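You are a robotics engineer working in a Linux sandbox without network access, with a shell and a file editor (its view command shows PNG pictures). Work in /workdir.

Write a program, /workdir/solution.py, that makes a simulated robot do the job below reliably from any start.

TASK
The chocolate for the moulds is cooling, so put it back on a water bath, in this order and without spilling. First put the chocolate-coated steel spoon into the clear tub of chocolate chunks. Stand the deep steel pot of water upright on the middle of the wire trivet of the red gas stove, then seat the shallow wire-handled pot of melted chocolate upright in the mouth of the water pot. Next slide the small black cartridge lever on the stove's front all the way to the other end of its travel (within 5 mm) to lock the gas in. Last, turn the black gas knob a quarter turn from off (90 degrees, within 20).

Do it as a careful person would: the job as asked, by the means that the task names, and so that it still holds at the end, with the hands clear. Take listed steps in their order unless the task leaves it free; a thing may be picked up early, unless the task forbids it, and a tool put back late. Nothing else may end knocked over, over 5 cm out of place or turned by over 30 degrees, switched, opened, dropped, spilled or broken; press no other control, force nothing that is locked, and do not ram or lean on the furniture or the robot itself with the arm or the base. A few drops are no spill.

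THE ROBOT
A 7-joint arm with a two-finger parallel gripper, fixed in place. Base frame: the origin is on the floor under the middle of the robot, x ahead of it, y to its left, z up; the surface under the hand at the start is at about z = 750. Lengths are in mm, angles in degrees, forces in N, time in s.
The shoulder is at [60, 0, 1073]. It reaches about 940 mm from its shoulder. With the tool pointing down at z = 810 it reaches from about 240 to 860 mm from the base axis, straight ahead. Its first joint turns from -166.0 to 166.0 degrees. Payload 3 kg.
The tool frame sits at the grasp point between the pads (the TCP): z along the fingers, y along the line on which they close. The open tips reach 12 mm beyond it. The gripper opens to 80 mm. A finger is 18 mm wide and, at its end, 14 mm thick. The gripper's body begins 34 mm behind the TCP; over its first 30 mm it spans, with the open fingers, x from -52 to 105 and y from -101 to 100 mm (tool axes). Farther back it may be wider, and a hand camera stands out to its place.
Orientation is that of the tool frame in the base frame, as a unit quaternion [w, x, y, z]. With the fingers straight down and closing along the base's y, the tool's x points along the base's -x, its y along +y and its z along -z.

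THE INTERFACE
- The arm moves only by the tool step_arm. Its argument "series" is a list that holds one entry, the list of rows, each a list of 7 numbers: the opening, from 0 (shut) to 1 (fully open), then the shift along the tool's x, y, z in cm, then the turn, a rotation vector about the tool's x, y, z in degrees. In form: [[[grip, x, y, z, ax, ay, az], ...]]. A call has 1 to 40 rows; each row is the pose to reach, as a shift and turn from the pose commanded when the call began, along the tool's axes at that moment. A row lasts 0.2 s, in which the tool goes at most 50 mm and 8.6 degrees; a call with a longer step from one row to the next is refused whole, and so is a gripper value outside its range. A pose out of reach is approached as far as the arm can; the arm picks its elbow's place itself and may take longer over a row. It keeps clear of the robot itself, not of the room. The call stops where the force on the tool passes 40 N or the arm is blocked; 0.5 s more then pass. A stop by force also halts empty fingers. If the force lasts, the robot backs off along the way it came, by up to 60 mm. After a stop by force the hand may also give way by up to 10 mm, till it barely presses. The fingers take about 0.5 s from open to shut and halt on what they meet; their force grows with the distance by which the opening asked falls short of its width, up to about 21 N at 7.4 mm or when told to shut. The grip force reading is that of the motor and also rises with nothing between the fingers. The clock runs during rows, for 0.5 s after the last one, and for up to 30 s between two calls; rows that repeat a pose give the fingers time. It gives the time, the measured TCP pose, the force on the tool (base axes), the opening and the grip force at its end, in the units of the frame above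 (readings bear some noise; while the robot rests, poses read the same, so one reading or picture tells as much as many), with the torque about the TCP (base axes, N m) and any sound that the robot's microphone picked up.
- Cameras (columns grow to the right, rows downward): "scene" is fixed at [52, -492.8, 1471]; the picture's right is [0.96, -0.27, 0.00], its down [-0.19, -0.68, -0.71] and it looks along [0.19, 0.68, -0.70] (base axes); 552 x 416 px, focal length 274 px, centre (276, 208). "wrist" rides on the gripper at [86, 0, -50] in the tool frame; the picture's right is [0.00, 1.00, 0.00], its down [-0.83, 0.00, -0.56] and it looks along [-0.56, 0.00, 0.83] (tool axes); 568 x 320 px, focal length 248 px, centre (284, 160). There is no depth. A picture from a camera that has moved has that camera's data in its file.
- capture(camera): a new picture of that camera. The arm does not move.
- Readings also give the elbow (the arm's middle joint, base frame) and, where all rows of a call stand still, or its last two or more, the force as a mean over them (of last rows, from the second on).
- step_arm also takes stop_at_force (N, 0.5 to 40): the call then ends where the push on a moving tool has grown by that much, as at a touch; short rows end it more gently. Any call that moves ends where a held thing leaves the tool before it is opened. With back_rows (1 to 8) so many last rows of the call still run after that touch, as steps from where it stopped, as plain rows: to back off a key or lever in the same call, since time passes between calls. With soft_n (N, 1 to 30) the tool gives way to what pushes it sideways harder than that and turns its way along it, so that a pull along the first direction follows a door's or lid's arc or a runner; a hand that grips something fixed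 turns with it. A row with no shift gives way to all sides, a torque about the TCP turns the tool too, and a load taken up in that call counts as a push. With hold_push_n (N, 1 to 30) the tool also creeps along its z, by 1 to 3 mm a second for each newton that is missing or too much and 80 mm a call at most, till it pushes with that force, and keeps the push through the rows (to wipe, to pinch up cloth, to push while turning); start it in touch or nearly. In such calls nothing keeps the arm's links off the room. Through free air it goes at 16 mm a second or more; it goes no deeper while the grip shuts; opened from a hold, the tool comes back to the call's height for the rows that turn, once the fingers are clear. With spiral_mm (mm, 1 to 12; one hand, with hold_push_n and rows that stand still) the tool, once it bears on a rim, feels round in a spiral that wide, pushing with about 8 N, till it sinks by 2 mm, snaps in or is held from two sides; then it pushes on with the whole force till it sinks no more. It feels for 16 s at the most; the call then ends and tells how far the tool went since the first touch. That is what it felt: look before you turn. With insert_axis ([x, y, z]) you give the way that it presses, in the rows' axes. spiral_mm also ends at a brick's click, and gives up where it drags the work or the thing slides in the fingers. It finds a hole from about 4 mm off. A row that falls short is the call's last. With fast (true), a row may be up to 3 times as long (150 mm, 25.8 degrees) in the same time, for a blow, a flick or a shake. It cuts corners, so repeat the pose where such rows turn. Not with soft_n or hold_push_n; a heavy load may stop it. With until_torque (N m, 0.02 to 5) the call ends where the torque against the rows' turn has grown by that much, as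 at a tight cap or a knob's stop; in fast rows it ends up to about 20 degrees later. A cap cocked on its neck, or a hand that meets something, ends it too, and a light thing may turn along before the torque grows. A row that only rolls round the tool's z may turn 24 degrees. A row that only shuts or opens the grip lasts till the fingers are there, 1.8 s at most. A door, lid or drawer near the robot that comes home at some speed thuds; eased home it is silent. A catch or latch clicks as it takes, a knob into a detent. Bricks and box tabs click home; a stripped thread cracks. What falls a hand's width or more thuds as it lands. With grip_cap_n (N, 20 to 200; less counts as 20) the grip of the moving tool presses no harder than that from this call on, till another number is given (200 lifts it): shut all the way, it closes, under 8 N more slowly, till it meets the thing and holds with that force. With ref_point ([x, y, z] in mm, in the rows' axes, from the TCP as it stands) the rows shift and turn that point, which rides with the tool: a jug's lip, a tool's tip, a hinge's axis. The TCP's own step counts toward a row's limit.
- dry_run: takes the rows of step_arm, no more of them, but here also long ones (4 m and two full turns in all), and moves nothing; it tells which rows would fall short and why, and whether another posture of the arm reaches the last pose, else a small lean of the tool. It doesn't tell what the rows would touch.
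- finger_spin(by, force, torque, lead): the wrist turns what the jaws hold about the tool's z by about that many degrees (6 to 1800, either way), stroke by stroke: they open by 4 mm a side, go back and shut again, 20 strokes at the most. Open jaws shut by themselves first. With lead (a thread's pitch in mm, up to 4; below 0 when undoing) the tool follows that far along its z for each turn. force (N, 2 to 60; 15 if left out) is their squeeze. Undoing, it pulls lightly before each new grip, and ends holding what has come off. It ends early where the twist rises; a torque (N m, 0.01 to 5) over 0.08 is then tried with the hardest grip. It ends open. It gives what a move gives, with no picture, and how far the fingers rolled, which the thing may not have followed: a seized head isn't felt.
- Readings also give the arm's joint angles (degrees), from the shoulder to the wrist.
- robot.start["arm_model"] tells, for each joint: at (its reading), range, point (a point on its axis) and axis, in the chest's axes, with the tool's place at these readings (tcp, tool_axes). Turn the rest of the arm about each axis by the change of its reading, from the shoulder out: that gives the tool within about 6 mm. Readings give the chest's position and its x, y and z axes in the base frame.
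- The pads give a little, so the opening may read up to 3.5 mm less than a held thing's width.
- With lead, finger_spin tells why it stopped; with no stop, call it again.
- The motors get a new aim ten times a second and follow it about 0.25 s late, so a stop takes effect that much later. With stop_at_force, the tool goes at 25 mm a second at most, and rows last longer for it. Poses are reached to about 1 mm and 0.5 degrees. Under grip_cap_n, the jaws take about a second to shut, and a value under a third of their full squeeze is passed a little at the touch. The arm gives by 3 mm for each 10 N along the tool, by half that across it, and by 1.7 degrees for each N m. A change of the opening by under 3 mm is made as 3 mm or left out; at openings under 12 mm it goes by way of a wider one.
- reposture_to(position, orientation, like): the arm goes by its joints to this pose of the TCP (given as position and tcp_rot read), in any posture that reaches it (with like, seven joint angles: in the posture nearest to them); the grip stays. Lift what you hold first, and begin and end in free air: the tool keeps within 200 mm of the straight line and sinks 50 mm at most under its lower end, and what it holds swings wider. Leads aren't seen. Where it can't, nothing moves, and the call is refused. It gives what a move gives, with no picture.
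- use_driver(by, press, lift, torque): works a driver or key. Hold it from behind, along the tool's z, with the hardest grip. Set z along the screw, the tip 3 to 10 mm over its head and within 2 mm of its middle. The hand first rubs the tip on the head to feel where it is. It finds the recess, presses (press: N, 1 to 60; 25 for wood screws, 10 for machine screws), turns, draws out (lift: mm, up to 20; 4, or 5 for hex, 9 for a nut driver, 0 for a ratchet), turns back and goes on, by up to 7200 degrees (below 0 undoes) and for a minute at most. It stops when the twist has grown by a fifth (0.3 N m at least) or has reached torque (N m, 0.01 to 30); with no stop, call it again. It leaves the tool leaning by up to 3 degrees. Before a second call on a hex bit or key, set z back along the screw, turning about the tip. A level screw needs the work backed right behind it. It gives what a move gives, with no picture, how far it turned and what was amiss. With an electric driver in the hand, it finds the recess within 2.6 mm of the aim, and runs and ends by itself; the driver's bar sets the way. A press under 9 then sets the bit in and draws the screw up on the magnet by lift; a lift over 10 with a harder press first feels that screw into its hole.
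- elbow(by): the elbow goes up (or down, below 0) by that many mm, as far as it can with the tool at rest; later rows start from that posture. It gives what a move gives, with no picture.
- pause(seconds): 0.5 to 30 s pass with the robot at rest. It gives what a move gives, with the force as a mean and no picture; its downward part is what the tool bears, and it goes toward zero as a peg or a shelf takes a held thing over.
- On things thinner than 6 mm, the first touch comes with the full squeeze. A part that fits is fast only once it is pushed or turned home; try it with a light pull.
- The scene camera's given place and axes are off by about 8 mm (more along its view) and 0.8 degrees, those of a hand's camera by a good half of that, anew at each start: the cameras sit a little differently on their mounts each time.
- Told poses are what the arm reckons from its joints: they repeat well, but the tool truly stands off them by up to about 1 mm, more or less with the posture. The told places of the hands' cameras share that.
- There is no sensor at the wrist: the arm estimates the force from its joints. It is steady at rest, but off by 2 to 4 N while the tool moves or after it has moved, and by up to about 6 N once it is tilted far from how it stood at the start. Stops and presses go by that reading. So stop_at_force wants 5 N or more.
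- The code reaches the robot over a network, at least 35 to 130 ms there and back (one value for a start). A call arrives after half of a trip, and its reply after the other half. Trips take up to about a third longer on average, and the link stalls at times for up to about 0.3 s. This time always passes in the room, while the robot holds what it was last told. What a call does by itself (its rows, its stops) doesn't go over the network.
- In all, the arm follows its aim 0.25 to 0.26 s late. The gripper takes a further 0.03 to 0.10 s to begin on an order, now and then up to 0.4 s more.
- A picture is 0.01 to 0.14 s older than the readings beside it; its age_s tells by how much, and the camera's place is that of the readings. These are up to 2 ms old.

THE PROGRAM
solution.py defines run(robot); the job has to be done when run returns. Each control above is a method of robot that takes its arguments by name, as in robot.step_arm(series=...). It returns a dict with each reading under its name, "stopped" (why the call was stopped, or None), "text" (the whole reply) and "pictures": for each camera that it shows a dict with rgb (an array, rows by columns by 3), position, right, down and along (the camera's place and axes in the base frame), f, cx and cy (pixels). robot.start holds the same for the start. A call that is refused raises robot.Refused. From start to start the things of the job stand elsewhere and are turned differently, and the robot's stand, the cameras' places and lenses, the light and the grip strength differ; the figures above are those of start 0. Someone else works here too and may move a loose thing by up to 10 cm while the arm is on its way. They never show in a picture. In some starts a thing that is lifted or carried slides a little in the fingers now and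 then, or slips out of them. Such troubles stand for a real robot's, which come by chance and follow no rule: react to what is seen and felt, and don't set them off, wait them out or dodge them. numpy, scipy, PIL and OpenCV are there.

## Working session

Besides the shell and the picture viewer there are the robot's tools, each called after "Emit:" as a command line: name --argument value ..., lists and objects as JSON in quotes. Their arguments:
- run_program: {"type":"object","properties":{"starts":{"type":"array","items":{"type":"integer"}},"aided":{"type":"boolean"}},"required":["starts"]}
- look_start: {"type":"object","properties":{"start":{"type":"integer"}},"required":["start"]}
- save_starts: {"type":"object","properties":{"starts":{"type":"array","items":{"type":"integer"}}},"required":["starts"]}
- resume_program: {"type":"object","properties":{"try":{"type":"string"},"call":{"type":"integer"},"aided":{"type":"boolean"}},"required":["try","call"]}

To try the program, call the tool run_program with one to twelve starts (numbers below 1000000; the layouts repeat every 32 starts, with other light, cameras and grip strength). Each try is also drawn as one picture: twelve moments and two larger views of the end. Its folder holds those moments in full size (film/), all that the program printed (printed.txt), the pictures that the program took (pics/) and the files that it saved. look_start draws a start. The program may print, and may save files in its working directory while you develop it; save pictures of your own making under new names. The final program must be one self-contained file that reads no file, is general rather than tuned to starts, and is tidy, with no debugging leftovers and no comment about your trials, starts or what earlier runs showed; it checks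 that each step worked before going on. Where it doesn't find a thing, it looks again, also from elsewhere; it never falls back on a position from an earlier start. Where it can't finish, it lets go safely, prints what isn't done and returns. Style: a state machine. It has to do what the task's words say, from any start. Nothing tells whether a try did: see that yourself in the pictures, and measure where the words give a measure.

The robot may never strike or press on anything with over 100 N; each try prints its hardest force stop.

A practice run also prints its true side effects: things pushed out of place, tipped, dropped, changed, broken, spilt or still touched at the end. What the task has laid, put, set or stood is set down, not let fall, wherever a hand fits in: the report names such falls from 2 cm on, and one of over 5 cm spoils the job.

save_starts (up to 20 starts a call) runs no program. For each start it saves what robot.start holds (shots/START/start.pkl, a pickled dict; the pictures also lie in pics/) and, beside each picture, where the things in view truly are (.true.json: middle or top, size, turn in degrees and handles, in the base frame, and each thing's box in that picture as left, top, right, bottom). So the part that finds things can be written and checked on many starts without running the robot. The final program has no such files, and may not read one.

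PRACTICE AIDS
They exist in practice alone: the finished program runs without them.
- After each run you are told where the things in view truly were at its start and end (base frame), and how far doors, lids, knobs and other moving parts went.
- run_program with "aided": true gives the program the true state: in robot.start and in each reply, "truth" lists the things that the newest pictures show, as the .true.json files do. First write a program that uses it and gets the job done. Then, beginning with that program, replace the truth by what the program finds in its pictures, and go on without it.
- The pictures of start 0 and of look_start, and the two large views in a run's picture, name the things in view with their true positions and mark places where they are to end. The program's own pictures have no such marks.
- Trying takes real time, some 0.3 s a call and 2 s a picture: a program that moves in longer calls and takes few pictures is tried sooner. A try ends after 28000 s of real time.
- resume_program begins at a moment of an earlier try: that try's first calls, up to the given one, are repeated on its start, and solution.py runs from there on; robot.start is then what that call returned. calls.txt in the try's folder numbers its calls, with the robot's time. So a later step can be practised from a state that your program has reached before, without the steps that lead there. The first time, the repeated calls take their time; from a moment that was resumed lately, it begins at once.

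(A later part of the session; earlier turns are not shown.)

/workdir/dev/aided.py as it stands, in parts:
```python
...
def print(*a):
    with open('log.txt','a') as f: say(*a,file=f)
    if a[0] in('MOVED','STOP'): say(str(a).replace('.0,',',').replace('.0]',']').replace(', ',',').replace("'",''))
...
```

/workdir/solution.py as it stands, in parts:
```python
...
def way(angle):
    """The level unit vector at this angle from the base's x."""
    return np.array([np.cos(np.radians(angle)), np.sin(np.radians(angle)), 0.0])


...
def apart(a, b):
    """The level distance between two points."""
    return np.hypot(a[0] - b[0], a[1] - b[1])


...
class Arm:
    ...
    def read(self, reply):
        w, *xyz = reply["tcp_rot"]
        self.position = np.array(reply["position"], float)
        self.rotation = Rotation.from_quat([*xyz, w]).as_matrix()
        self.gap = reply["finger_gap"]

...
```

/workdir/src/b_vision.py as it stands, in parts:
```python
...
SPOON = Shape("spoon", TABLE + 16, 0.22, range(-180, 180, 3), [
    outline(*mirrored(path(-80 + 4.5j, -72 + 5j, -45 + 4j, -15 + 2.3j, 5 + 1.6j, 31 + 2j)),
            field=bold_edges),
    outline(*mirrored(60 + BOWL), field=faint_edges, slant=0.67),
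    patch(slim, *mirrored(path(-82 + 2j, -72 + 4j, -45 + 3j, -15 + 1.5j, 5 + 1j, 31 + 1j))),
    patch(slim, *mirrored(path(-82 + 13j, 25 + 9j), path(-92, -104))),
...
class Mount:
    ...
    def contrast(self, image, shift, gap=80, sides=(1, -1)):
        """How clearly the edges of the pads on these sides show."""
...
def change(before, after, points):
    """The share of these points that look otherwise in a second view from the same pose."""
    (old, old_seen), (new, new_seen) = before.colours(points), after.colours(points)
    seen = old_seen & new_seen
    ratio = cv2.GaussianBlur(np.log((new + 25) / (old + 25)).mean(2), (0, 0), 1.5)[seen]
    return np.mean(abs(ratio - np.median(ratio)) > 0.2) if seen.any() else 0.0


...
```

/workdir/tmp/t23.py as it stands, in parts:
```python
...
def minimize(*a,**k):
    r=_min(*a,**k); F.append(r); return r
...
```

View /workdir/tmp/m.png

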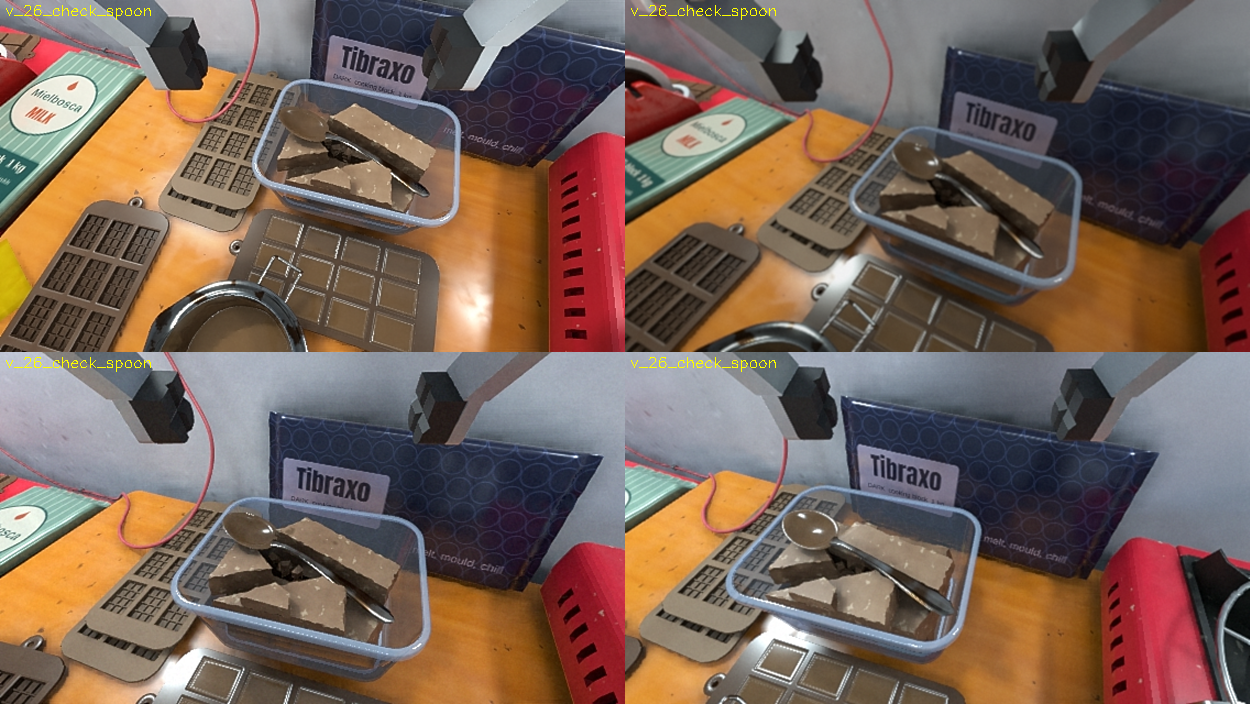

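```bash
cd /workdir && ls src dev tools && wc -l src/*.py && cat src/a_head.py src/b_vision.py
```

```text
dev:
aided.py
core.py
e1.py
e2.py
e3.py
e4.py
e5.py
e6.py
faults.py
lift.py
rel.py
wrap.py

src:
a_head.py
b_vision.py
c_arm.py
d_job.py

tools:
ba.py
data.py
ev.py
geo.py
mont.py
pr.sh
sum.py
truth.py
   56 src/a_head.py
  310 src/b_vision.py
  128 src/c_arm.py
  417 src/d_job.py
  911 total
"""Put the melted chocolate back on its water bath.

A state machine lays the spoon in the tub, stands the water pot on the trivet,
seats the melting pot in it, locks the cartridge and turns the gas knob.  Things
are found by matching their outlines in wrist pictures that are flattened onto
the plane of each outline.  Lengths are in mm, angles in degrees, forces in N.
"""
from collections import Counter, namedtuple
from contextlib import suppress

import cv2
import numpy as np
from scipy.optimize import minimize
from scipy.spatial.transform import Rotation

X, Y, Z = np.eye(3)
TABLE = 750.0
SHOULDER = np.array([60.0, 0.0, 1073.0])
CAMERA = np.array([86.0, 0.0, -50.0])  # the wrist camera, in the tool frame
CAMERA_AXES = np.array([[0, 1, 0], [-0.8269, 0, -0.5625], [-0.5625, 0, 0.8269]])


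# ---------------------------------------------------------------- geometry

def way(angle):
    """The level unit vector at this angle from the base's x."""
    return np.array([np.cos(np.radians(angle)), np.sin(np.radians(angle)), 0.0])


def wrap(angle):
    return (angle + 180) % 360 - 180


def at(point, z):
    return np.array([point[0], point[1], z], float)


def apart(a, b):
    """The level distance between two points."""
    return np.hypot(a[0] - b[0], a[1] - b[1])


def bearing(point):
    return np.degrees(np.arctan2(point[1] - SHOULDER[1], point[0] - SHOULDER[0]))


def turn(axis, angle):
    return Rotation.from_rotvec(axis * np.radians(angle)).as_matrix()


def tool(heading, lean=0.0, toward=None):
    """Fingers down with the camera looking along heading, then tipped by lean."""
    toward = heading if toward is None else toward
    return turn(way(toward - 90), lean) @ turn(Z, heading) @ np.diag([-1.0, 1.0, -1.0])




# ------------------------------------------------- maps of a flattened picture

def edges(rgb):
    """Edge normals with doubled angles; their length is near 1 on any clear edge."""
    field = (slopes(rgb, 0.8) ** 2).mean(2)
    return field / (cv2.dilate(abs(field), np.ones((3, 3))) + 0.025 ** 2)


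def faint_edges(rgb, floor=0.025):
    """Like edges, but averaged over a few cells, so that only steady directions count."""
    squares = slopes(rgb, 0.7) ** 2
    real, imag, power = (cv2.GaussianBlur(part.mean(2), (0, 0), 0.8)
                         for part in (squares.real, squares.imag, abs(squares)))
    return (real + 1j * imag) / (cv2.dilate(power, np.ones((3, 3))) + floor ** 2)


def bold_edges(rgb):
    return faint_edges(rgb, 0.08)


def slopes(rgb, blur):
    tone = cv2.GaussianBlur(np.log(rgb + 25), (0, 0), blur)
    return np.gradient(tone, axis=1) + 1j * np.gradient(tone, axis=0)


def brightness(rgb, blur):
    return cv2.GaussianBlur(np.log(np.float32(rgb).mean(2) + 20), (0, 0), blur)


def slim(rgb):
    """Near 1 on narrow things that differ from what lies round them."""
    tone = np.clip(100 * np.log(rgb / 25 + 1), 0, 255).astype(np.uint8)
    change = ((tone.astype(np.float32) - cv2.medianBlur(tone, 15)) ** 2).sum(2)
    return change / (change + 45 ** 2)


def brown(rgb):
    r, g, b = cv2.split(cv2.blur(rgb, (3, 3)))
    return (r < 145) & (r > 1.06 * g) & (r < 1.5 * g) & (g > 1.06 * b) & (r < 2.1 * b + 10)


def grey(rgb):
    r, _, b = cv2.split(cv2.blur(rgb, (3, 3)))
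    return (r < b + 8) & (b < 1.4 * r + 8)


def red(rgb):
    r, g, b = cv2.split(cv2.blur(rgb, (3, 3)))
    return (r > 1.8 * g) & (r > 1.5 * b) & (b > 0.85 * g)


# ------------------------------------------------------------------ shapes
# Points in a thing's own plane are complex numbers.

Cue = namedtuple("Cue", "field points weights order")
Found = namedtuple("Found", "place yaw score")


class Shape:
    """The cues of a thing, the verdict that joins their scores, and the score that is enough."""

    def __init__(self, name, height, enough, yaws, cues, verdict=None, cell=1.0):
        self.name, self.height, self.enough, self.yaws = name, height, enough, yaws
        self.cues, self.verdict, self.cell = cues, verdict or outlined, cell


def path(*corners):
    """Points about 1 mm apart on the line through the corners."""
    corners = np.array(corners, complex)
    along = np.r_[0, np.cumsum(abs(np.diff(corners)))]
    return np.interp(np.linspace(0, along[-1], int(along[-1]) + 2), along, corners)


def ring(radius, half=180):
    """A circle, or its arc within half degrees of the x axis."""
    return radius * np.exp(1j * np.radians(np.linspace(-half, half, int(radius * half / 28.6))))


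def rounded_box(half, radius):
    arc = np.exp(0.5j * np.pi * np.linspace(0, 1, 12))
    quarter = half - radius * (1 + 1j) + radius * arc
    side = np.r_[quarter, -quarter[::-1].conj()]
    return path(*side, *-side, side[0])


def mirrored(*lines):
    return [*lines, *(line.conj() for line in lines)]


def wires(*lines):
    """Both edges of 3.4 mm wires along these lines."""
    return [line + side * np.gradient(line) / abs(np.gradient(line))
            for line in lines for side in (1.7j, -1.7j)]


def outline(*lines, field=edges, slant=0.0):
    """A cue: edges run along these lines.  With slant, oblique stretches weigh more."""
    tangents = np.concatenate([np.gradient(line) for line in lines])
    normals = -(tangents / abs(tangents)) ** 2
    return Cue(field, np.concatenate(lines), normals - slant * normals.conj(), 2)


def patch(field, *lines):
    """A cue: the map is set under these lines."""
    return Cue(field, np.concatenate(lines), 1, 0)


def outlined(border, colour=1):
    return border * np.minimum(2 * colour, 1)


def tablike(left, right, end, steel):
    return np.sqrt(np.maximum(left, 0) * np.maximum(right, 0)) * (1 + end) * (1 + 2 * steel) / 6


def spoonlike(handle, bowl, narrow, narrow_beside, coated, brown_beside):
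    """A slim handle and an oval bowl of chocolate, and not the border of a mould."""
    form = np.cbrt(np.prod(np.maximum([handle, bowl, narrow - narrow_beside], 0), axis=0))
    return form * np.minimum(1.3 * coated, 1) * (1 - 0.6 * brown_beside)


ANY_YAW = range(-180, 180, 4)
BOWL = path(-26.5, -25 + 6j, -21 + 11.5j, -14 + 16j, -4 + 18.5j, 6 + 17.5j, 16 + 13.5j, 24 + 7j, 28)
SPOON = Shape("spoon", TABLE + 16, 0.22, range(-180, 180, 3), [
    outline(*mirrored(path(-80 + 4.5j, -72 + 5j, -45 + 4j, -15 + 2.3j, 5 + 1.6j, 31 + 2j)),
            field=bold_edges),
    outline(*mirrored(60 + BOWL), field=faint_edges, slant=0.67),
    patch(slim, *mirrored(path(-82 + 2j, -72 + 4j, -45 + 3j, -15 + 1.5j, 5 + 1j, 31 + 1j))),
    patch(slim, *mirrored(path(-82 + 13j, 25 + 9j), path(-92, -104))),
    patch(brown, *mirrored(60 + 0.7 * BOWL)),
    patch(brown, *mirrored(path(-80 + 14j, 10 + 10j)))], spoonlike, cell=2.0)
TUB = Shape("tub", TABLE + 87, 0.3, range(0, 180, 4), [
    outline(rounded_box(94.5 + 69j, 27), rounded_box(89.5 + 63j, 22)),
    patch(brown, ring(25))])
WATER_POT = Shape("water pot", TABLE + 94, 0.4, [0], [
    outline(ring(64.3), ring(56.5)), patch(grey, ring(40))])
STRAP = Shape("water pot's handle", TABLE + 85, 0.0, ANY_YAW, [
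    outline(path(70 + 7j, 84 + 7j)), outline(path(70 - 7j, 84 - 7j)),
    outline(path(86 + 5j, 86 - 5j)), patch(grey, path(72, 82))], tablike)
MELTING_POT = Shape("melting pot", TABLE + 56, 0.26, ANY_YAW, [
    outline(ring(64.5), ring(52.5),
            *wires(*mirrored(path(66 + 16j, 122 + 12.5j, 160 + 13j), path(-66 + 14j, -90 + 14j)))),
    patch(brown, ring(40))])
HELD_RIM = Shape("melting pot's rim", TABLE + 56, 0.4, ANY_YAW, [
    outline(ring(53.5, 110), ring(55, 110), field=faint_edges)])
TRIVET = Shape("trivet", TABLE + 113, 0.28, [0], [
    outline(*wires(ring(20), ring(56), ring(104.5)))])
STOVE = Shape("stove", TABLE + 84, 0.28, range(-60, 61, 3), [  # x points to its back
    outline(path(-127 + 156j, -127 - 156j, 127 - 156j, 127 + 156j, -127 + 156j),
            path(-127 - 89j, 127 - 89j), path(-108 + 115j, -108 - 72j), -79 - 125j + ring(9)),
    patch(red, path(-100 - 105j, 110 - 105j), path(-110 + 142j, 110 + 142j))])
PANEL = Shape("control panel", TABLE + 48, 0.35, [0], [  # from the front, about the knob's axis
    outline(path(-51 - 34j, -39.5 + 33j), path(-30 + 38j, 68 + 38j), path(74 + 30j, 74 - 34j),
            path(-50 - 34j, 72 - 34j), path(53.3 + 22j, 53.3 - 19j), path(58.3 + 22j, 58.3 - 19j))],
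    cell=0.5)


# ------------------------------------------------------------------ vision

def project(picture, points):
    """Pixel indices of points that are given in the camera's own axes."""
    depth = np.maximum(points[..., 2:], 1.0)
    pixels = points[..., :2] / depth * picture["f"] + [picture["cx"], picture["cy"]] - 0.5
    return pixels.astype(np.float32)


def sample(image, pixels):
    return cv2.remap(image, np.atleast_2d(pixels[..., 0]), np.atleast_2d(pixels[..., 1]),
                     cv2.INTER_LINEAR)


class Mount:
    """The wrist camera's true place and colour cast, told by its view of the open fingers."""

    PAD_EDGES = (  # from, to, and the way to the brighter side
        ((9, 48.6, 8), (9, 48.7, -5), (0, 1, 0)), ((8, 47.6, -6), (-8, 48.1, -5.4), (0, 1, 0)),
        ((9, 47.5, 9.1), (9, 41.5, 9.1), (0, 0, 1)), ((-9, 47, -5.4), (-9, 41.5, -5.4), (-1, 0, 0)))

    def __init__(self, pictures):
        self.picture = pictures[0]
        mean = np.mean([picture["rgb"] for picture in pictures], 0).astype(np.float32)
        soft, sharp, fits = brightness(mean, 2), brightness(mean, 1), []
        for depth in range(-21, 22, 2):
            shifts = np.mgrid[-14:15, -14:15, depth:depth + 1].reshape(3, -1, 1).transpose(1, 2, 0)
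            rough = shifts[self.contrast(soft, shifts).argmax(), 0]
            fits.append(minimize(lambda shift: -self.contrast(sharp, shift)[0], rough, method="Nelder-Mead",
                                 options={"initial_simplex": rough + np.r_[[[0, 0, 0]], np.eye(3)]}))
        fit = min(fits, key=lambda fit: fit.fun)
        self.shift, self.quality = fit.x, -fit.fun
        plates = np.array([(9, y, z) for y in (-51, 51) for z in range(-4, 8)])
        white = sample(mean, self.pixels(plates, self.shift))[0].mean(0)
        self.gain = np.float32(white.mean() / white * [0.93, 1.02, 1.05] * 90 / mean[:220].mean())

    def pixels(self, points, shift):
        return project(self.picture, (points - CAMERA) @ CAMERA_AXES.T - shift)

    def contrast(self, image, shift, gap=80, sides=(1, -1)):
        """How clearly the edges of the pads on these sides show."""
        edge = np.concatenate([np.linspace(a, b, 12) for a, b, _ in self.PAD_EDGES])
        outward = np.repeat([0.5 * np.array(side) for _, _, side in self.PAD_EDGES], 12, 0)
        light, dark = (np.concatenate([(line + (gap / 2 - 40) * Y) * [1, side, 1] for side in sides])
                       for line in (edge + outward, edge - outward))
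        step = sample(image, self.pixels(light, shift)) - sample(image, self.pixels(dark, shift))
        return np.tanh(step).mean(-1)

    def shows_finger(self, picture, gap, side):
        return self.contrast(brightness(picture["rgb"], 1), self.shift, gap, [side])[0] > 0.08

    def free(self, gap):
        """A mask of the pixels that the fingers leave free."""
        mask = np.ones(self.picture["rgb"].shape[:2], np.float32)
        for side in (1, -1):
            for block in (((-1, 11), (15, 11), (-1, -7), (15, -7)),
                          ((6, -5), (17, -5), (16, -36), (30, -36))):
                corners = [(x, side * (gap / 2 + y), z) for x in (-11, 11) for y, z in block]
                outline = self.pixels(np.array(corners), self.shift).astype(np.int32)
                cv2.fillConvexPoly(mask, cv2.convexHull(outline), 0)
        return mask


class View:
    """A wrist picture, corrected for the camera's mount."""

    def __init__(self, picture, gap, mount):
        self.picture = picture
        self.axes = np.array([picture["right"], picture["down"], picture["along"]])
        self.eye = picture["position"] + mount.shift @ self.axes
        self.rgb = picture["rgb"] * mount.gain
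        self.free = mount.free(gap)

    def colours(self, points):
        """The colours seen at points of the room, and which of the points are in sight."""
        pixels = project(self.picture, (points - self.eye) @ self.axes.T)
        return sample(self.rgb, pixels), sample(self.free, pixels) > 0.99


def correlate(field, points, weights, margin):
    """The mean of field times weights at the points, for every shift within the margin."""
    stencil = np.zeros((2 * margin + 1,) * 2, np.complex64)
    cells = tuple(np.round(part).astype(int) + margin for part in (points.imag, points.real))
    np.add.at(stencil, cells, weights / len(points))
    parts = (np.real, np.imag) if np.iscomplexobj(field) else (np.real,)
    return sum(cv2.matchTemplate(np.float32(part(field)), np.float32(part(stencil)), cv2.TM_CCORR)
               for part in parts)


def match(views, shape, origin, reach, yaws, cell, plane=(X, Y)):
    """The best pose of the shape within reach of the origin, on a grid with this cell."""
    margin = int(max(abs(cue.points).max() for cue in shape.cues) / cell) + 2
    span = int(reach / cell) + margin
    steps = np.arange(-span, span + 1) * cell
    grid = origin + steps[None, :, None] * plane[0] + steps[:, None, None] * plane[1]
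    maps, count = {cue.field: 0 for cue in shape.cues}, 0
    for view in views:
        rgb, seen = view.colours(grid)
        seen = cv2.erode(seen.astype(np.uint8), np.ones((5, 5)))
        maps, count = {field: maps[field] + seen * field(rgb) for field in maps}, count + seen
    maps = {field: maps[field] / np.maximum(count, 1) for field in maps}
    best = Found(origin, 0.0, 0.0)
    for yaw in yaws:
        spin = np.exp(1j * np.radians(yaw))
        score = shape.verdict(*(
            correlate(maps[cue.field], cue.points * spin / cell, cue.weights * spin ** cue.order, margin)
            for cue in shape.cues))
        row, column = np.unravel_index(score.argmax(), score.shape)
        if score[row, column] > best.score:
            best = Found(grid[row + margin, column + margin], float(yaw), score[row, column])
    return best


def refine(views, shape, guess, reach):
    """The best pose on the shape's own grid that is turned much as the guess."""
    yaws = guess.yaw + (np.arange(-4, 4.1, 0.5) if len(shape.yaws) > 1 else np.zeros(1))
    return match(views, shape, guess.place, reach, yaws, shape.cell)


def find(views, shape, near, reach):
    """Search roughly, then finely, at the height of near.  None if nothing fits."""
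    found = refine(views, shape, match(views, shape, near, reach, shape.yaws, 2.0), 8)
    return found if found.score >= shape.enough else None


def change(before, after, points):
    """The share of these points that look otherwise in a second view from the same pose."""
    (old, old_seen), (new, new_seen) = before.colours(points), after.colours(points)
    seen = old_seen & new_seen
    ratio = cv2.GaussianBlur(np.log((new + 25) / (old + 25)).mean(2), (0, 0), 1.5)[seen]
    return np.mean(abs(ratio - np.median(ratio)) > 0.2) if seen.any() else 0.0


class Panel(namedtuple("Panel", "view axis back right")):
    """A view of the stove's controls, with the place of the knob's axis and the stove's axes."""

    def point(self, right, up, out=0.0):
        return self.axis + np.multiply.outer(right, self.right) + np.multiply.outer(up, Z) - out * self.back

    def locked(self):
        """The lever is down if its red slot shows at the top and is hidden at the bottom."""
        rgb = self.view.colours(self.point(56, np.array([np.arange(15, 22), np.arange(-18, -11)])))[0]
        top, bottom = ((rgb[..., 0] - rgb[..., 1]) / (rgb.sum(2) + 10)).mean(1)
        return top > 0.3 > bottom

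    def knob_angle(self):
        """How far the white mark on the knob's ridge is turned from OFF."""
        angles = np.arange(-90, 270, 3)
        marks = -np.exp(-1j * np.radians(angles))[:, None] * path(11, 17)
        rgb = self.view.colours(self.point(marks.real, marks.imag, 24.5))[0]
        return angles[rgb.min(2).mean(1).argmax()]
```

```bash
cd /workdir && cat src/c_arm.py
```

```text
# --------------------------------------------------------------------- arm

WRIST = 207.0  # from the TCP back to the wrist's centre
REACH = 695.0  # the longest stretch that leaves the elbow well bent
CLEAR = TABLE + 265  # a TCP height at which the empty hand passes over everything


class Setback(Exception):
    """A step has not worked."""


def stretch(position, rotation):
    """How far upper arm and forearm have to span for this pose."""
    span = position - WRIST * rotation[:, 2] - SHOULDER
    along = span @ rotation[:, 2]
    return np.hypot(along, np.linalg.norm(span - along * rotation[:, 2]) - 88)


def tucked(position, rotation):
    """The position, drawn toward the robot until it is within reach."""
    return position - max(stretch(position, rotation) - REACH, 0) * 1.1 * way(bearing(position))


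def viewpoint(target, distance, heading, lean):
    """A pose that points the camera at the target, more obliquely if that is far away."""
    for lean in range(lean, 31, 2):
        rotation = tool(heading, lean)
        position = target - rotation @ (CAMERA + distance * CAMERA_AXES[2])
        if stretch(position, rotation) < REACH:
            break
    return tucked(position, rotation), rotation


def split(position, rotation):
    """An orientation as a tilt and a heading that suits the range of the last joint."""
    axis = np.cross(-Z, rotation[:, 2])
    sine = np.linalg.norm(axis)
    tilt = axis * np.arctan2(sine, -rotation[2, 2]) / max(sine, 1e-9)
    ahead = -Rotation.from_rotvec(-tilt).apply(rotation[:, 0])
    middle = bearing(position - WRIST * rotation[:, 2]) + 45
    return tilt, middle + wrap(np.degrees(np.arctan2(ahead[1], ahead[0])) - middle)


class Arm:
    """Smooth moves and guarded moves to poses of the base frame."""

    def __init__(self, robot):
        self.robot = robot
        self.read(robot.start)
        self.opening = self.gap

    def read(self, reply):
        w, *xyz = reply["tcp_rot"]
        self.position = np.array(reply["position"], float)
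        self.rotation = Rotation.from_quat([*xyz, w]).as_matrix()
        self.gap = reply["finger_gap"]

    def send(self, poses, **guard):
        """Run one row to each pose.  True if the guard ended them."""
        rows = [[float(value) for value in (
            min(self.opening / 80, 1), *(position - self.position) @ self.rotation / 10,
            *np.degrees(Rotation.from_matrix(self.rotation.T @ rotation).as_rotvec()))]
            for position, rotation in poses]
        try:
            reply = self.robot.step_arm(series=[rows], **guard)
        except self.robot.Refused as refusal:
            raise Setback(f"a move was refused: {refusal}") from refusal
        self.read(reply)
        if reply["stopped"] and not guard:
            raise Setback(f"a move was stopped: {reply['stopped']}")
        return bool(reply["stopped"])

    def move(self, position, rotation=None, pace=45):
        """Glide to a pose in rows of at most pace mm."""
        rotation = self.rotation if rotation is None else rotation
        for allowed in (3, 8):
            self.glide(position, rotation, pace)
            twist = np.degrees(Rotation.from_matrix(self.rotation.T @ rotation).magnitude())
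            if max(np.linalg.norm(self.position - position), twist) < allowed:
                return
        raise Setback("a pose is out of reach")

    def glide(self, position, rotation, pace):
        start, (tilt, heading) = self.position, split(self.position, self.rotation)
        last_tilt, last_heading = split(position, rotation)
        angle = 1.1 * np.hypot(last_heading - heading, np.degrees(np.linalg.norm(last_tilt - tilt)))
        count = np.pi / 2 * max(np.linalg.norm(position - start) / pace, angle / min(pace / 5, 7.5), 1)
        calls = int(max(count / 40, angle / 165)) + 1
        ease = (1 - np.cos(np.linspace(0, np.pi, int(count / calls) + 2)[1:])) / 2
        for call in range(calls):
            self.send([(start + share * (position - start),
                        Rotation.from_rotvec(tilt + share * (last_tilt - tilt)).as_matrix()
                        @ tool(heading + share * (last_heading - heading)))
                       for share in (call + ease) / calls])

    def rise(self, level, pace=45):
        if self.position[2] < level - 5:
            self.move(tucked(at(self.position, level), self.rotation), pace=pace)

    def travel(self, position, rotation, level=CLEAR, pace=45):
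        """Move to a pose; any long way is covered no lower than level."""
        if apart(position, self.position) > 150:
            self.rise(level, pace)
            if position[2] < level - 5:
                self.move(tucked(at(position, level), rotation), rotation, pace)
        self.move(position, rotation, pace)

    def unwind(self):
        """Bring the empty hand high over the middle, with the elbow in its usual place."""
        self.rise(TABLE + 320)
        with suppress(self.robot.Refused):
            self.read(self.robot.reposture_to(position=[350, 0, TABLE + 400], orientation=[0, 0, 1, 0],
                                              like=[0, -43, 0, 144, 0, 79, 0]))

    def feel(self, position, force, pace=3):
        """Go straight toward the position, as far as a touch.  True if there was one."""
        count = min(int(np.linalg.norm(position - self.position) / pace) + 1, 40)
        steps = np.linspace(self.position, position, count + 1)[1:]
        return self.send([(step, self.rotation) for step in steps], stop_at_force=force)

    def jaws(self, opening):
        self.opening = opening
        self.send([(self.position, self.rotation)] * 5)

    def picture(self):
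        return self.robot.capture(camera="wrist")["pictures"]["wrist"]
```

```bash
cd /workdir && cat src/d_job.py
```

```text
# ------------------------------------------------------------------ grasps

Grasp = namedtuple("Grasp", "shape position rotation opening widths level")

EMPTY = 0.3  # shut fingers that read less than this hold nothing
ON_TRIVET = TRIVET.height + 96  # the height of the water pot's rim when it stands there
SEATED = ON_TRIVET + 10  # and that of the melting pot's rim in it
WALL = 30  # how far under the rim the water pot is pinched
BULK = {STOVE: (127, 156), TUB: (95, 69), WATER_POT: (65, 65), MELTING_POT: (65, 65)}  # half sizes
PALM = np.array([(x, y, -34) for x in (-31, 0, 31) for y in range(-99, 100, 9)]
                + [(100, y, -46) for y in (-25, 25)])


def room(position, rotation, seen):
    """The least distance from the hand's body to the bulky things."""
    points, distances = position + PALM @ rotation.T, []
    for shape, half in BULK.items():
        local = (points - seen[shape].place) @ turn(Z, seen[shape].yaw)
        distances.append(np.c_[abs(local[:, :2]) - half, local[:, 2]].max(1).min())
    return min(distances)


def spoon_grasp(spoon, seen):
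    """Pinch the handle near its neck, leaning aside no more than the neighbours demand."""
    grasps = []
    for lean in (0, 14, -14, 28, -28):
        rotation = tool(spoon.yaw, lean, spoon.yaw - 90)
        tip = 12 * -rotation[2, 2] + 27 * abs(rotation[2, 1])  # how far the lower finger hangs
        position = at(spoon.place - 20 * way(spoon.yaw) - 3 * rotation[:, 2], TABLE + 1.2 + tip)
        grasps.append(Grasp(SPOON, position, rotation, 26, (EMPTY, 13), TABLE + 195))
    return max(grasps, key=lambda grasp: min(room(grasp.position, grasp.rotation, seen), 10))


def spoon_release(tub):
    """The pose that lays the spoon aslant on the chunks, with the hand clear of the far side."""
    across = bearing(tub.place) + (tub.yaw - bearing(tub.place)) % 180
    heading = across - 28
    position = tub.place - 3 * way(across - 90) - 19 * way(heading) + 11 * Z
    for extra in range(0, 21, 2):
        rotation = turn(way(bearing(position) - 90), extra) @ tool(heading, 28, heading - 90)
        if stretch(position + 20 * Z, rotation) < REACH:
            break
    return position, rotation


def water_pot_grasp(pot):
    """Pinch the wall deep down, a quarter turn from the handle, on the side that is easier to reach."""
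    side = min((pot.yaw + 90, pot.yaw - 90),
               key=lambda angle: abs(apart(pot.place + 57.5 * way(angle), SHOULDER) - 520))
    heading = min((side + 90, side - 90), key=lambda angle: abs(wrap(angle - bearing(pot.place))))
    return Grasp(WATER_POT, pot.place + 57.5 * way(side) - WALL * Z, tool(heading), 44, (2.5, 9),
                 ON_TRIVET - WALL + 45)


def melting_pot_grasp(pot):
    """Pinch both wires of the handle close to the rim."""
    rotation = tool(pot.yaw, 36, pot.yaw + 180)
    position = pot.place + 81.5 * way(pot.yaw) + 2 * rotation[:, 2]
    return Grasp(MELTING_POT, position, rotation, 62, (30, 41), SEATED + 76)


# --------------------------------------------------------------------- job

class Job:
    """What is known of the room, and the work of each state."""

    def __init__(self, robot):
        self.arm = Arm(robot)
        self.mount = None
        self.seen = {}  # the last known pose of each shape
        self.grasp = None  # how the thing in the hand was taken
        self.rounds = 0
        self.tub_view = None  # the pose and the view of the last look into the tub

    # ---- looking

    def look(self):
        return View(self.arm.picture(), self.arm.gap, self.mount)

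    def go(self, position, rotation):
        """Travel, gently and at the carrying height if something is held."""
        if self.grasp:
            self.arm.travel(position, rotation, self.grasp.level, 22)
            self.check_grip()
        else:
            self.arm.travel(position, rotation)

    def look_round(self, *shapes):
        """Search the whole table from above, each time from other places."""
        swing, pictures = (0, 12, -12)[self.rounds % 3], []
        self.rounds += 1
        if not self.grasp:
            self.arm.opening = 80
        for angle, radius, lean in ((15, 290, -10), (-35, 290, -10),
                                    (-25, 500, -6), (0, 500, -6), (25, 500, -6)):
            self.go(at(SHOULDER + radius * way(angle + swing), TABLE + 400), tool(angle + swing, lean))
            pictures.append(self.arm.picture())
        if not self.seen:
            self.mount = Mount(pictures)
        views = [View(picture, self.arm.gap, self.mount) for picture in pictures]
        for shape in shapes:
            self.seen[shape] = match(views, shape, np.array([600, 0, shape.height]), 650, shape.yaws, 2.0)

    def inspect(self, shape, near):
        """Look for a thing near a place from two sides, and from a third if it is not right there."""
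        views = []
        if not self.grasp:
            self.arm.opening = 80
        for swing in (-22, 22, 0):
            pose = viewpoint(near, 250, bearing(near) + swing, -16)
            self.go(*pose)
            views.append(self.look())
            found = find(views, shape, near, 130) if len(views) > 1 else None
            if found and apart(found.place, near) < 15:
                break
        if found and shape is WATER_POT:
            found = found._replace(yaw=match(views, STRAP, found.place - 9 * Z, 2, STRAP.yaws, 1.0).yaw)
        if found and shape is TUB:
            self.tub_view = pose, views[-1]
        if found:
            self.seen[shape] = found
        return found

    def locate(self, shape):
        """Find a thing where it was last seen, or else anywhere on the table."""
        if not self.inspect(shape, self.seen[shape].place):
            self.look_round(shape)
            if not self.inspect(shape, self.seen[shape].place):
                raise Setback(f"the {shape.name} is not to be seen")
        return self.seen[shape]

    def approach(self, shape, hover):
        """Hover over a thing and make sure from there that it has not been moved."""
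        for _ in range(3):
            known = self.seen[shape]
            self.go(*hover(known))
            found = refine([self.look()], shape, known, 45)
            if found.score > 0.7 * shape.enough and apart(found.place, known.place) < 17:
                self.seen[shape] = found
                return found
            self.locate(shape)
        raise Setback(f"the {shape.name} is not where it seemed to be")

    # ---- handling

    def check_grip(self):
        if self.arm.gap < EMPTY:
            raise Setback(f"the {self.grasp.shape.name} has slipped out")

    def take(self, grasp):
        arm, name = self.arm, grasp.shape.name
        arm.opening = grasp.opening
        arm.move(grasp.position + 65 * Z, grasp.rotation, 25)
        self.lower(grasp.position, 8, 9, name)
        arm.jaws(0)
        if not grasp.widths[0] < arm.gap < grasp.widths[1]:
            raise Setback(f"the fingers missed the {name}")
        self.grasp = grasp

    def lift(self):
        self.arm.move(self.arm.position + 30 * Z, pace=6)
        self.arm.rise(self.grasp.level, 18)
        self.check_grip()

    def inner_side(self):
        """Which finger is inside the water pot, as a sign along the tool's y."""
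        return np.sign((self.seen[WATER_POT].place - self.grasp.position) @ self.grasp.rotation[:, 1])

    def lift_water_pot(self):
        """Lift it under watch: if its wall no longer hides the inner finger, it has slid."""
        arm, grasp = self.arm, self.grasp
        for level in np.arange(grasp.position[2], grasp.level, 10) + 10:
            arm.move(at(grasp.position, level), pace=5)
            self.check_grip()
            if self.mount.shows_finger(arm.picture(), arm.gap, self.inner_side()):
                raise Setback("the water pot is sliding out of the fingers")

    def lower(self, position, force, slack, name):
        """Feel down to the position; a touch more than slack above it is a setback."""
        for _ in range(2):
            touched = self.arm.feel(position, force)
            if self.grasp:
                self.check_grip()
            if self.arm.position[2] < position[2] + slack:
                return touched
            self.arm.move(self.arm.position + 8 * Z)
        raise Setback(f"something is in the way of the {name}")

    def set_down(self, position, slack):
        """Lower the pot in the hand until it stands, which it should near this TCP position."""
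        name = self.grasp.shape.name
        if not self.lower(position - 10 * Z, 6, slack + 10, name):
            raise Setback(f"there is nothing under the {name}")
        self.let_go()

    def let_go(self):
        self.arm.jaws(14 if self.grasp.shape is SPOON else self.grasp.opening)
        self.grasp = None
        self.arm.rise(self.arm.position[2] + 65, 12)

    def recover(self):
        """After a setback: put back what is held, and bring the hand clear."""
        arm, grasp = self.arm, self.grasp
        if grasp:
            arm.jaws(0)
        if grasp and arm.gap > EMPTY:
            if apart(arm.position, grasp.position) > 5:
                arm.rise(grasp.level, 18)
                self.go(grasp.position + 40 * Z, grasp.rotation)
            arm.feel(grasp.position - 5 * Z, 9)
            self.let_go()
        else:
            if grasp:
                below = at(arm.position, grasp.shape.height)
                self.seen[grasp.shape] = self.seen[grasp.shape]._replace(place=below)
            self.grasp = None
            arm.jaws(min(arm.gap + 20, 80))
            arm.move(tucked(arm.position - 40 * arm.rotation[:, 2], arm.rotation), pace=12)
        arm.unwind()

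    # ---- states

    def survey(self):
        self.seen = {}
        self.arm.unwind()
        self.look_round(STOVE, TRIVET, TUB, SPOON, MELTING_POT, WATER_POT)
        if self.mount.quality < 0.15:
            raise Setback("the camera could not be set by the fingers")
        self.locate(STOVE)
        self.locate(TUB)

    def take_spoon(self):
        self.locate(SPOON)
        spoon = self.approach(SPOON, lambda spoon: viewpoint(spoon.place, 205, spoon.yaw, -16))
        grasp = spoon_grasp(spoon, self.seen)
        if room(grasp.position, grasp.rotation, self.seen) < -5:
            raise Setback("there is no room for the hand at the spoon")
        self.take(grasp)
        self.lift()

    def lay_spoon(self):
        def hover(tub):
            position, rotation = spoon_release(tub)
            return tucked(position + 100 * Z + 30 * rotation[:, 0], rotation), rotation

        position, rotation = spoon_release(self.approach(TUB, hover))
        self.arm.move(position + 40 * Z, rotation, 20)
        self.lower(position - 6 * Z, 5, 21, SPOON.name)
        self.seen[SPOON] = self.seen[SPOON]._replace(place=at(position, SPOON.height))
        self.let_go()

    def check_spoon(self):
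        """The spoon is in if it left the hand at the tub, whose inside now looks otherwise."""
        (pose, before), tub = self.tub_view, self.seen[TUB]
        self.arm.opening = 80
        self.go(*pose)
        after = self.look()
        self.tub_view = pose, after
        inside = np.mgrid[-80:81, -55:56, -15:-14].reshape(3, 161, 111).T @ turn(Z, tub.yaw).T
        if apart(self.seen[SPOON].place, tub.place) > 130 or change(before, after, tub.place + inside) < 0.04:
            raise Setback("the spoon is not in the tub")

    def take_water_pot(self):
        if self.seen[WATER_POT].place[2] < TRIVET.height:
            self.locate(TRIVET)
        self.locate(WATER_POT)
        pot = self.approach(WATER_POT, lambda pot: viewpoint(pot.place, 170, bearing(pot.place), 0))
        self.take(water_pot_grasp(pot))
        self.lift_water_pot()

    def stand_water_pot(self):
        """Set it down with the hand on its near side; the lean makes up for the grip's give."""
        middle = self.seen[TRIVET].place
        away = bearing(middle)
        position = at(middle - 54 * way(away), ON_TRIVET - WALL)
        self.go(at(position, self.grasp.level), tool(away - 90 * self.inner_side(), 4, away))
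        self.set_down(position, WALL + 8)

    def check_water_pot(self):
        middle = at(self.seen[TRIVET].place, ON_TRIVET)
        pot = self.inspect(WATER_POT, middle)
        if not pot or apart(pot.place, middle) > 12:
            raise Setback("the water pot is not on the middle of the trivet")

    def take_melting_pot(self):
        def hover(pot):
            grasp = melting_pot_grasp(pot)
            return grasp.position + 100 * Z, grasp.rotation

        self.locate(MELTING_POT)
        self.take(melting_pot_grasp(self.approach(MELTING_POT, hover)))
        self.lift()

    def seat_melting_pot(self):
        """Seat it with its handle away from the controls, after a look at how it hangs."""
        seat = Found(at(self.seen[WATER_POT].place, SEATED), self.seen[STOVE].yaw + 151, 0)
        usual = melting_pot_grasp(seat)
        self.go(at(usual.position, usual.level), usual.rotation)
        view, expected = self.look(), self.arm.position + seat.place - usual.position
        rim = max((match([view], HELD_RIM, expected - sag * Z, 16, [seat.yaw], 1.0)
                   for sag in range(-8, 21, 2)), key=lambda found: found.score)
        if rim.score < HELD_RIM.enough:
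            raise Setback("the melting pot hangs askew in the fingers")
        position = at(self.arm.position + seat.place - rim.place, usual.position[2])
        self.arm.move(at(position, usual.level), usual.rotation, 10)
        self.set_down(position, 18)

    def spot_melting_pot(self):
        if not self.inspect(MELTING_POT, at(self.seen[WATER_POT].place, SEATED)):
            raise Setback("the melting pot is not on the water pot")

    def check_melting_pot(self):
        if apart(self.seen[MELTING_POT].place, self.seen[WATER_POT].place) > 10:
            raise Setback("the melting pot does not sit in the mouth of the water pot")

    def face_panel(self):
        """Look at the stove's front, and note where the knob's axis meets it."""
        for _ in range(2):
            stove = self.seen[STOVE]
            back, right = way(stove.yaw), way(stove.yaw - 90)
            guess = at(stove.place - 135.5 * back + 79 * right, PANEL.height)
            self.arm.opening = 80
            self.go(guess - 70 * back + 28 * right + 58 * Z, tool(stove.yaw, 35))
            view = self.look()
            found = match([view], PANEL, guess, 12, PANEL.yaws, PANEL.cell, (right, Z))
            if found.score >= PANEL.enough:
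                return Panel(view, at(found.place, PANEL.height), back, right)
            self.arm.rise(CLEAR)
            self.locate(STOVE)
        raise Setback("the control panel is not to be seen")

    def lock_cartridge(self):
        """Press the lever down with the shut fingers."""
        arm, panel = self.arm, self.face_panel()
        if panel.locked():
            return
        arm.jaws(0)
        arm.move(panel.point(56, 52, 20), pace=15)
        arm.feel(panel.point(56, 9, 20), 14, 4)
        arm.feel(panel.point(56, 2, 20), 8, 1)
        arm.move(panel.point(56, 50, 24), pace=15)
        if not self.face_panel().locked():
            raise Setback("the lever is not at the end of its travel")

    def turn_knob(self):
        """Sweep the knob's ridge round with the right finger, then pinch it upright."""
        arm, panel, opening = self.arm, self.face_panel(), 56
        if not panel.locked():
            raise Setback("the lever has not stayed down")
        if abs(panel.knob_angle() - 90) < 10:
            return
        sweep = (13 + 4.5j) * np.exp(-1j * np.radians(np.arange(0, 81, 8))) - opening / 2 + 15j
        stroke = [panel.point(tip.real, tip.imag, 27) for tip in (*(sweep[0] + [10j, 5j]), *sweep)]
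        arm.opening = opening
        arm.move(stroke[0] + 10 * Z, pace=15)
        if arm.send([(point, arm.rotation) for point in stroke], stop_at_force=15):
            raise Setback("the knob does not turn")
        arm.move(panel.point(0, 2, 27), pace=5)
        arm.jaws(0)
        arm.jaws(40)
        arm.move(panel.point(0, 40, 60), pace=15)
        if abs(self.face_panel().knob_angle() - 90) > 12:
            raise Setback("the knob is not at a quarter turn")

    def withdraw(self):
        self.arm.move(self.arm.position - 100 * way(self.seen[STOVE].yaw) + 150 * Z)


# ----------------------------------------------------------- state machine

GOALS = ("the spoon in the tub", "the water pot on the trivet", "the melting pot in the water pot",
         "the cartridge locked", "the gas knob turned", "the hand drawn back")
State = namedtuple("State", "done on_success on_setback")  # done: how many goals are reached
STATES = {
    Job.survey: State(0, Job.take_spoon, Job.survey),
    Job.take_spoon: State(0, Job.lay_spoon, Job.take_spoon),
    Job.lay_spoon: State(0, Job.check_spoon, Job.check_spoon),
    Job.check_spoon: State(0, Job.take_water_pot, Job.take_spoon),
    Job.take_water_pot: State(1, Job.stand_water_pot, Job.take_water_pot),
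    Job.stand_water_pot: State(1, Job.check_water_pot, Job.check_water_pot),
    Job.check_water_pot: State(1, Job.take_melting_pot, Job.take_water_pot),
    Job.take_melting_pot: State(2, Job.seat_melting_pot, Job.take_melting_pot),
    Job.seat_melting_pot: State(2, Job.spot_melting_pot, Job.spot_melting_pot),
    Job.spot_melting_pot: State(2, Job.check_melting_pot, Job.check_water_pot),
    Job.check_melting_pot: State(2, Job.lock_cartridge, Job.take_melting_pot),
    Job.lock_cartridge: State(3, Job.turn_knob, Job.lock_cartridge),
    Job.turn_knob: State(4, Job.withdraw, Job.lock_cartridge),
    Job.withdraw: State(5, None, None),
}
MOST_VISITS = 5


def run(robot):
    job, state, visits = Job(robot), Job.survey, Counter()
    while state and visits[state] < MOST_VISITS:
        visits[state] += 1
        try:
            state(job)
            state = STATES[state].on_success
        except Setback as setback:
            print(f"{state.__name__}: {setback}")
            if not recovered(job):
                break
            state = STATES[state].on_setback
    print(f"Not done: {', '.join(GOALS[STATES[state].done:])}." if state else "Done.")


def recovered(job):
    for _ in range(3):
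        try:
            job.recover()
            return True
        except Setback as setback:
            print(f"recover: {setback}")
    return False
```

```bash
cd /workdir && cp -r src tmp/src_v2 && cat mk.sh && cat dev/wrap.py && cat tools/sum.py && python3 - <<'E'
import re
def sub(f,a,b):
    s=open(f).read(); assert s.count(a)==1,(f,a,s.count(a)); open(f,'w').write(s.replace(a,b))
sub('src/d_job.py','middle - 54 * way(away)','middle - 57.5 * way(away)')
sub('src/d_job.py','''        if apart(self.seen[SPOON].place, tub.place) > 130 or change(before, after, tub.place + inside) < 0.04:
''','''        left_there = apart(self.seen[SPOON].place, tub.place) < 130
        if not left_there or change(before, after, tub.place + inside) < 0.04:
''')
sub('src/d_job.py','"""Pinch the wall deep down, a quarter turn from the handle, on the side that is easier to reach."""','"""Pinch the wall deep down, a quarter turn from the handle, on the handier side."""')
sub('src/b_vision.py','''            fits.append(minimize(lambda shift: -self.contrast(sharp, shift)[0], rough, method="Nelder-Mead",
                                 options={"initial_simplex": rough + np.r_[[[0, 0, 0]], np.eye(3)]}))
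''','''            simplex = rough + np.r_[[[0, 0, 0]], np.eye(3)]
            fits.append(minimize(lambda shift: -self.contrast(sharp, shift)[0], rough,
                                 method="Nelder-Mead", options={"initial_simplex": simplex}))
''')
E
./mk.sh src/*.py; awk 'length>100{print FILENAME": "FNR": "length}' solution.py; python3 -m pyflakes solution.py 2>&1 | head; grep -n -B1 -A3 '^$' solution.py | awk 'NR<0'; python3 - <<'E'
import re
s=open('/workdir/solution.py').read()
print([m.start() for m in re.finditer(r'\n{4,}',s)])
E
```

```text
#!/bin/bash
cat "$@" > /workdir/solution.py


# ======================= development wrapper =======================
import pickle, time, builtins
def _log(*a):
    with open('log.txt','a') as f: builtins.print(' '.join(map(str,a)).replace('.0,',',').replace('.0]',']').replace(', ',','),file=f)
_T={}; _N=[0]; _J=[None]; _ST=['']
_KEY={'spoon':'dessert spoon','tub':'chocolate chunk tub','water pot':'steel water pot','melting pot':'melting pot'}
class _Robot:
    def __init__(s,r): s.r=r; s.start=r.start; s.Refused=r.Refused; s.note(r.start); s.last=r.start
    def note(s,r):
        for t in r.get('truth') or []:
            n=t['name']; o=_T.get(n); g=_J[0] and _J[0].grasp
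            if o and n in _KEY.values() and not(g and _KEY[g.shape.name]==n) and np.linalg.norm(np.subtract(t['centre'],o['centre']))>12 and _ST[0][:3] not in('lay','sta','sea'):
                _log('MOVED',n,o['centre'],o['yaw'],'->',t['centre'],t['yaw'])
            _T[n]=t
    def step_arm(s,series,**kw):
        r=s.r.step_arm(series=series,**kw); s.note(r); s.last=r; g=_J[0].grasp; o=g and _T.get(_KEY[g.shape.name])
        _log('  step',len(series[0]),kw.get('stop_at_force',''),'t',r['clock'],r['position'],'f',r['contact_force'],'gap',r['finger_gap'],'q',[round(x) for x in r['joint angles']],(r['stopped'] or '')[:70],o and (o['centre'],o['yaw'],o['tilt']) or '')
        return r
    def reposture_to(s,**kw):
        r=s.r.reposture_to(**kw); s.note(r); _log('  repo t',r['clock'],r['position'],[round(x) for x in r['joint angles']],r['stopped'] or ''); return r
    def capture(s,camera):
        r=s.r.capture(camera=camera); s.note(r); _N[0]+=1; a=_J[0].arm
        pickle.dump(dict(pic=r['pictures']['wrist'],T=dict(_T),p=a.position,R=a.rotation,gap=a.gap),open(f'v_{_N[0]:02d}_{_ST[0]}.pkl','wb'))
        _log('  pic',_N[0]); return r
def _spy(name):
    f=globals()[name]
    def g(*a,**k):
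        r=f(*a,**k)
        if name=='match':
            if (a[5]!=2.0 or a[1] is SPOON or a[3]>200) and (a[1] is not HELD_RIM or r.score>.55): _log('    match',a[1].name,len(a[0]),'reach',a[3],r.place.round(1).tolist(),r.yaw,'%.2f'%r.score)
        else: _log('   ',name,np.round(r,3))
        return r
    globals()[name]=g
for _n in('match','change','room'): _spy(_n)
_sf=Mount.shows_finger
def _sf2(s,picture,gap,side):
    _log('    finger %.2f'%s.contrast(brightness(picture["rgb"], 1), s.shift, gap, [side])[0]); return _sf(s,picture,gap,side)
Mount.shows_finger=_sf2
def _wrap_state(f):
    def g(job):
        _J[0]=job; _ST[0]=f.__name__; _log('==',f.__name__)
        try: return f(job)
        except Setback as e: _log('SETBACK',e); raise
    g.__name__=f.__name__; return g
_W={f:_wrap_state(f) for f in STATES}; _W[None]=None
STATES={_W[f]:State(s.done,_W[s.on_success],_W[s.on_setback]) for f,s in STATES.items()}
Job.survey=_W[Job.survey]
_run=run
def run(robot):
    _run(_Robot(robot))
import sys,glob,re,os
for d in sorted(glob.glob('/workdir/runs/'+sys.argv[1]+'*')):
    L=open(d+'/log.txt').read().split('\n') if os.path.exists(d+'/log.txt') else []
    fing=[float(l.split()[1]) for l in L if l.startswith('    finger')]
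    q=[eval(re.search(r' q (\[.*?\])',l)[1]) for l in L if l.startswith('  step')]
    print(os.path.basename(d),'finger max',max(fing or [0]),'q1',min(x[0] for x in q),max(x[0] for x in q),'q3',min(x[2] for x in q),max(x[2] for x in q),'q4',max(x[3] for x in q),'|',open(d+'/printed.txt').read().strip().replace('\n',' / ')[:400],[l for l in L if 'MOVED' in l][:2])
solution.py: 260: 101
solution.py: 322: 105
solution.py: 354: 108
solution.py: 358: 102
solution.py: 456: 103
solution.py: 481: 103
solution.py: 593: 103
solution.py: 599: 106
solution.py: 602: 102
solution.py: 614: 104
solution.py: 664: 102
python3.13: No module named pyflakes
[1744]
```

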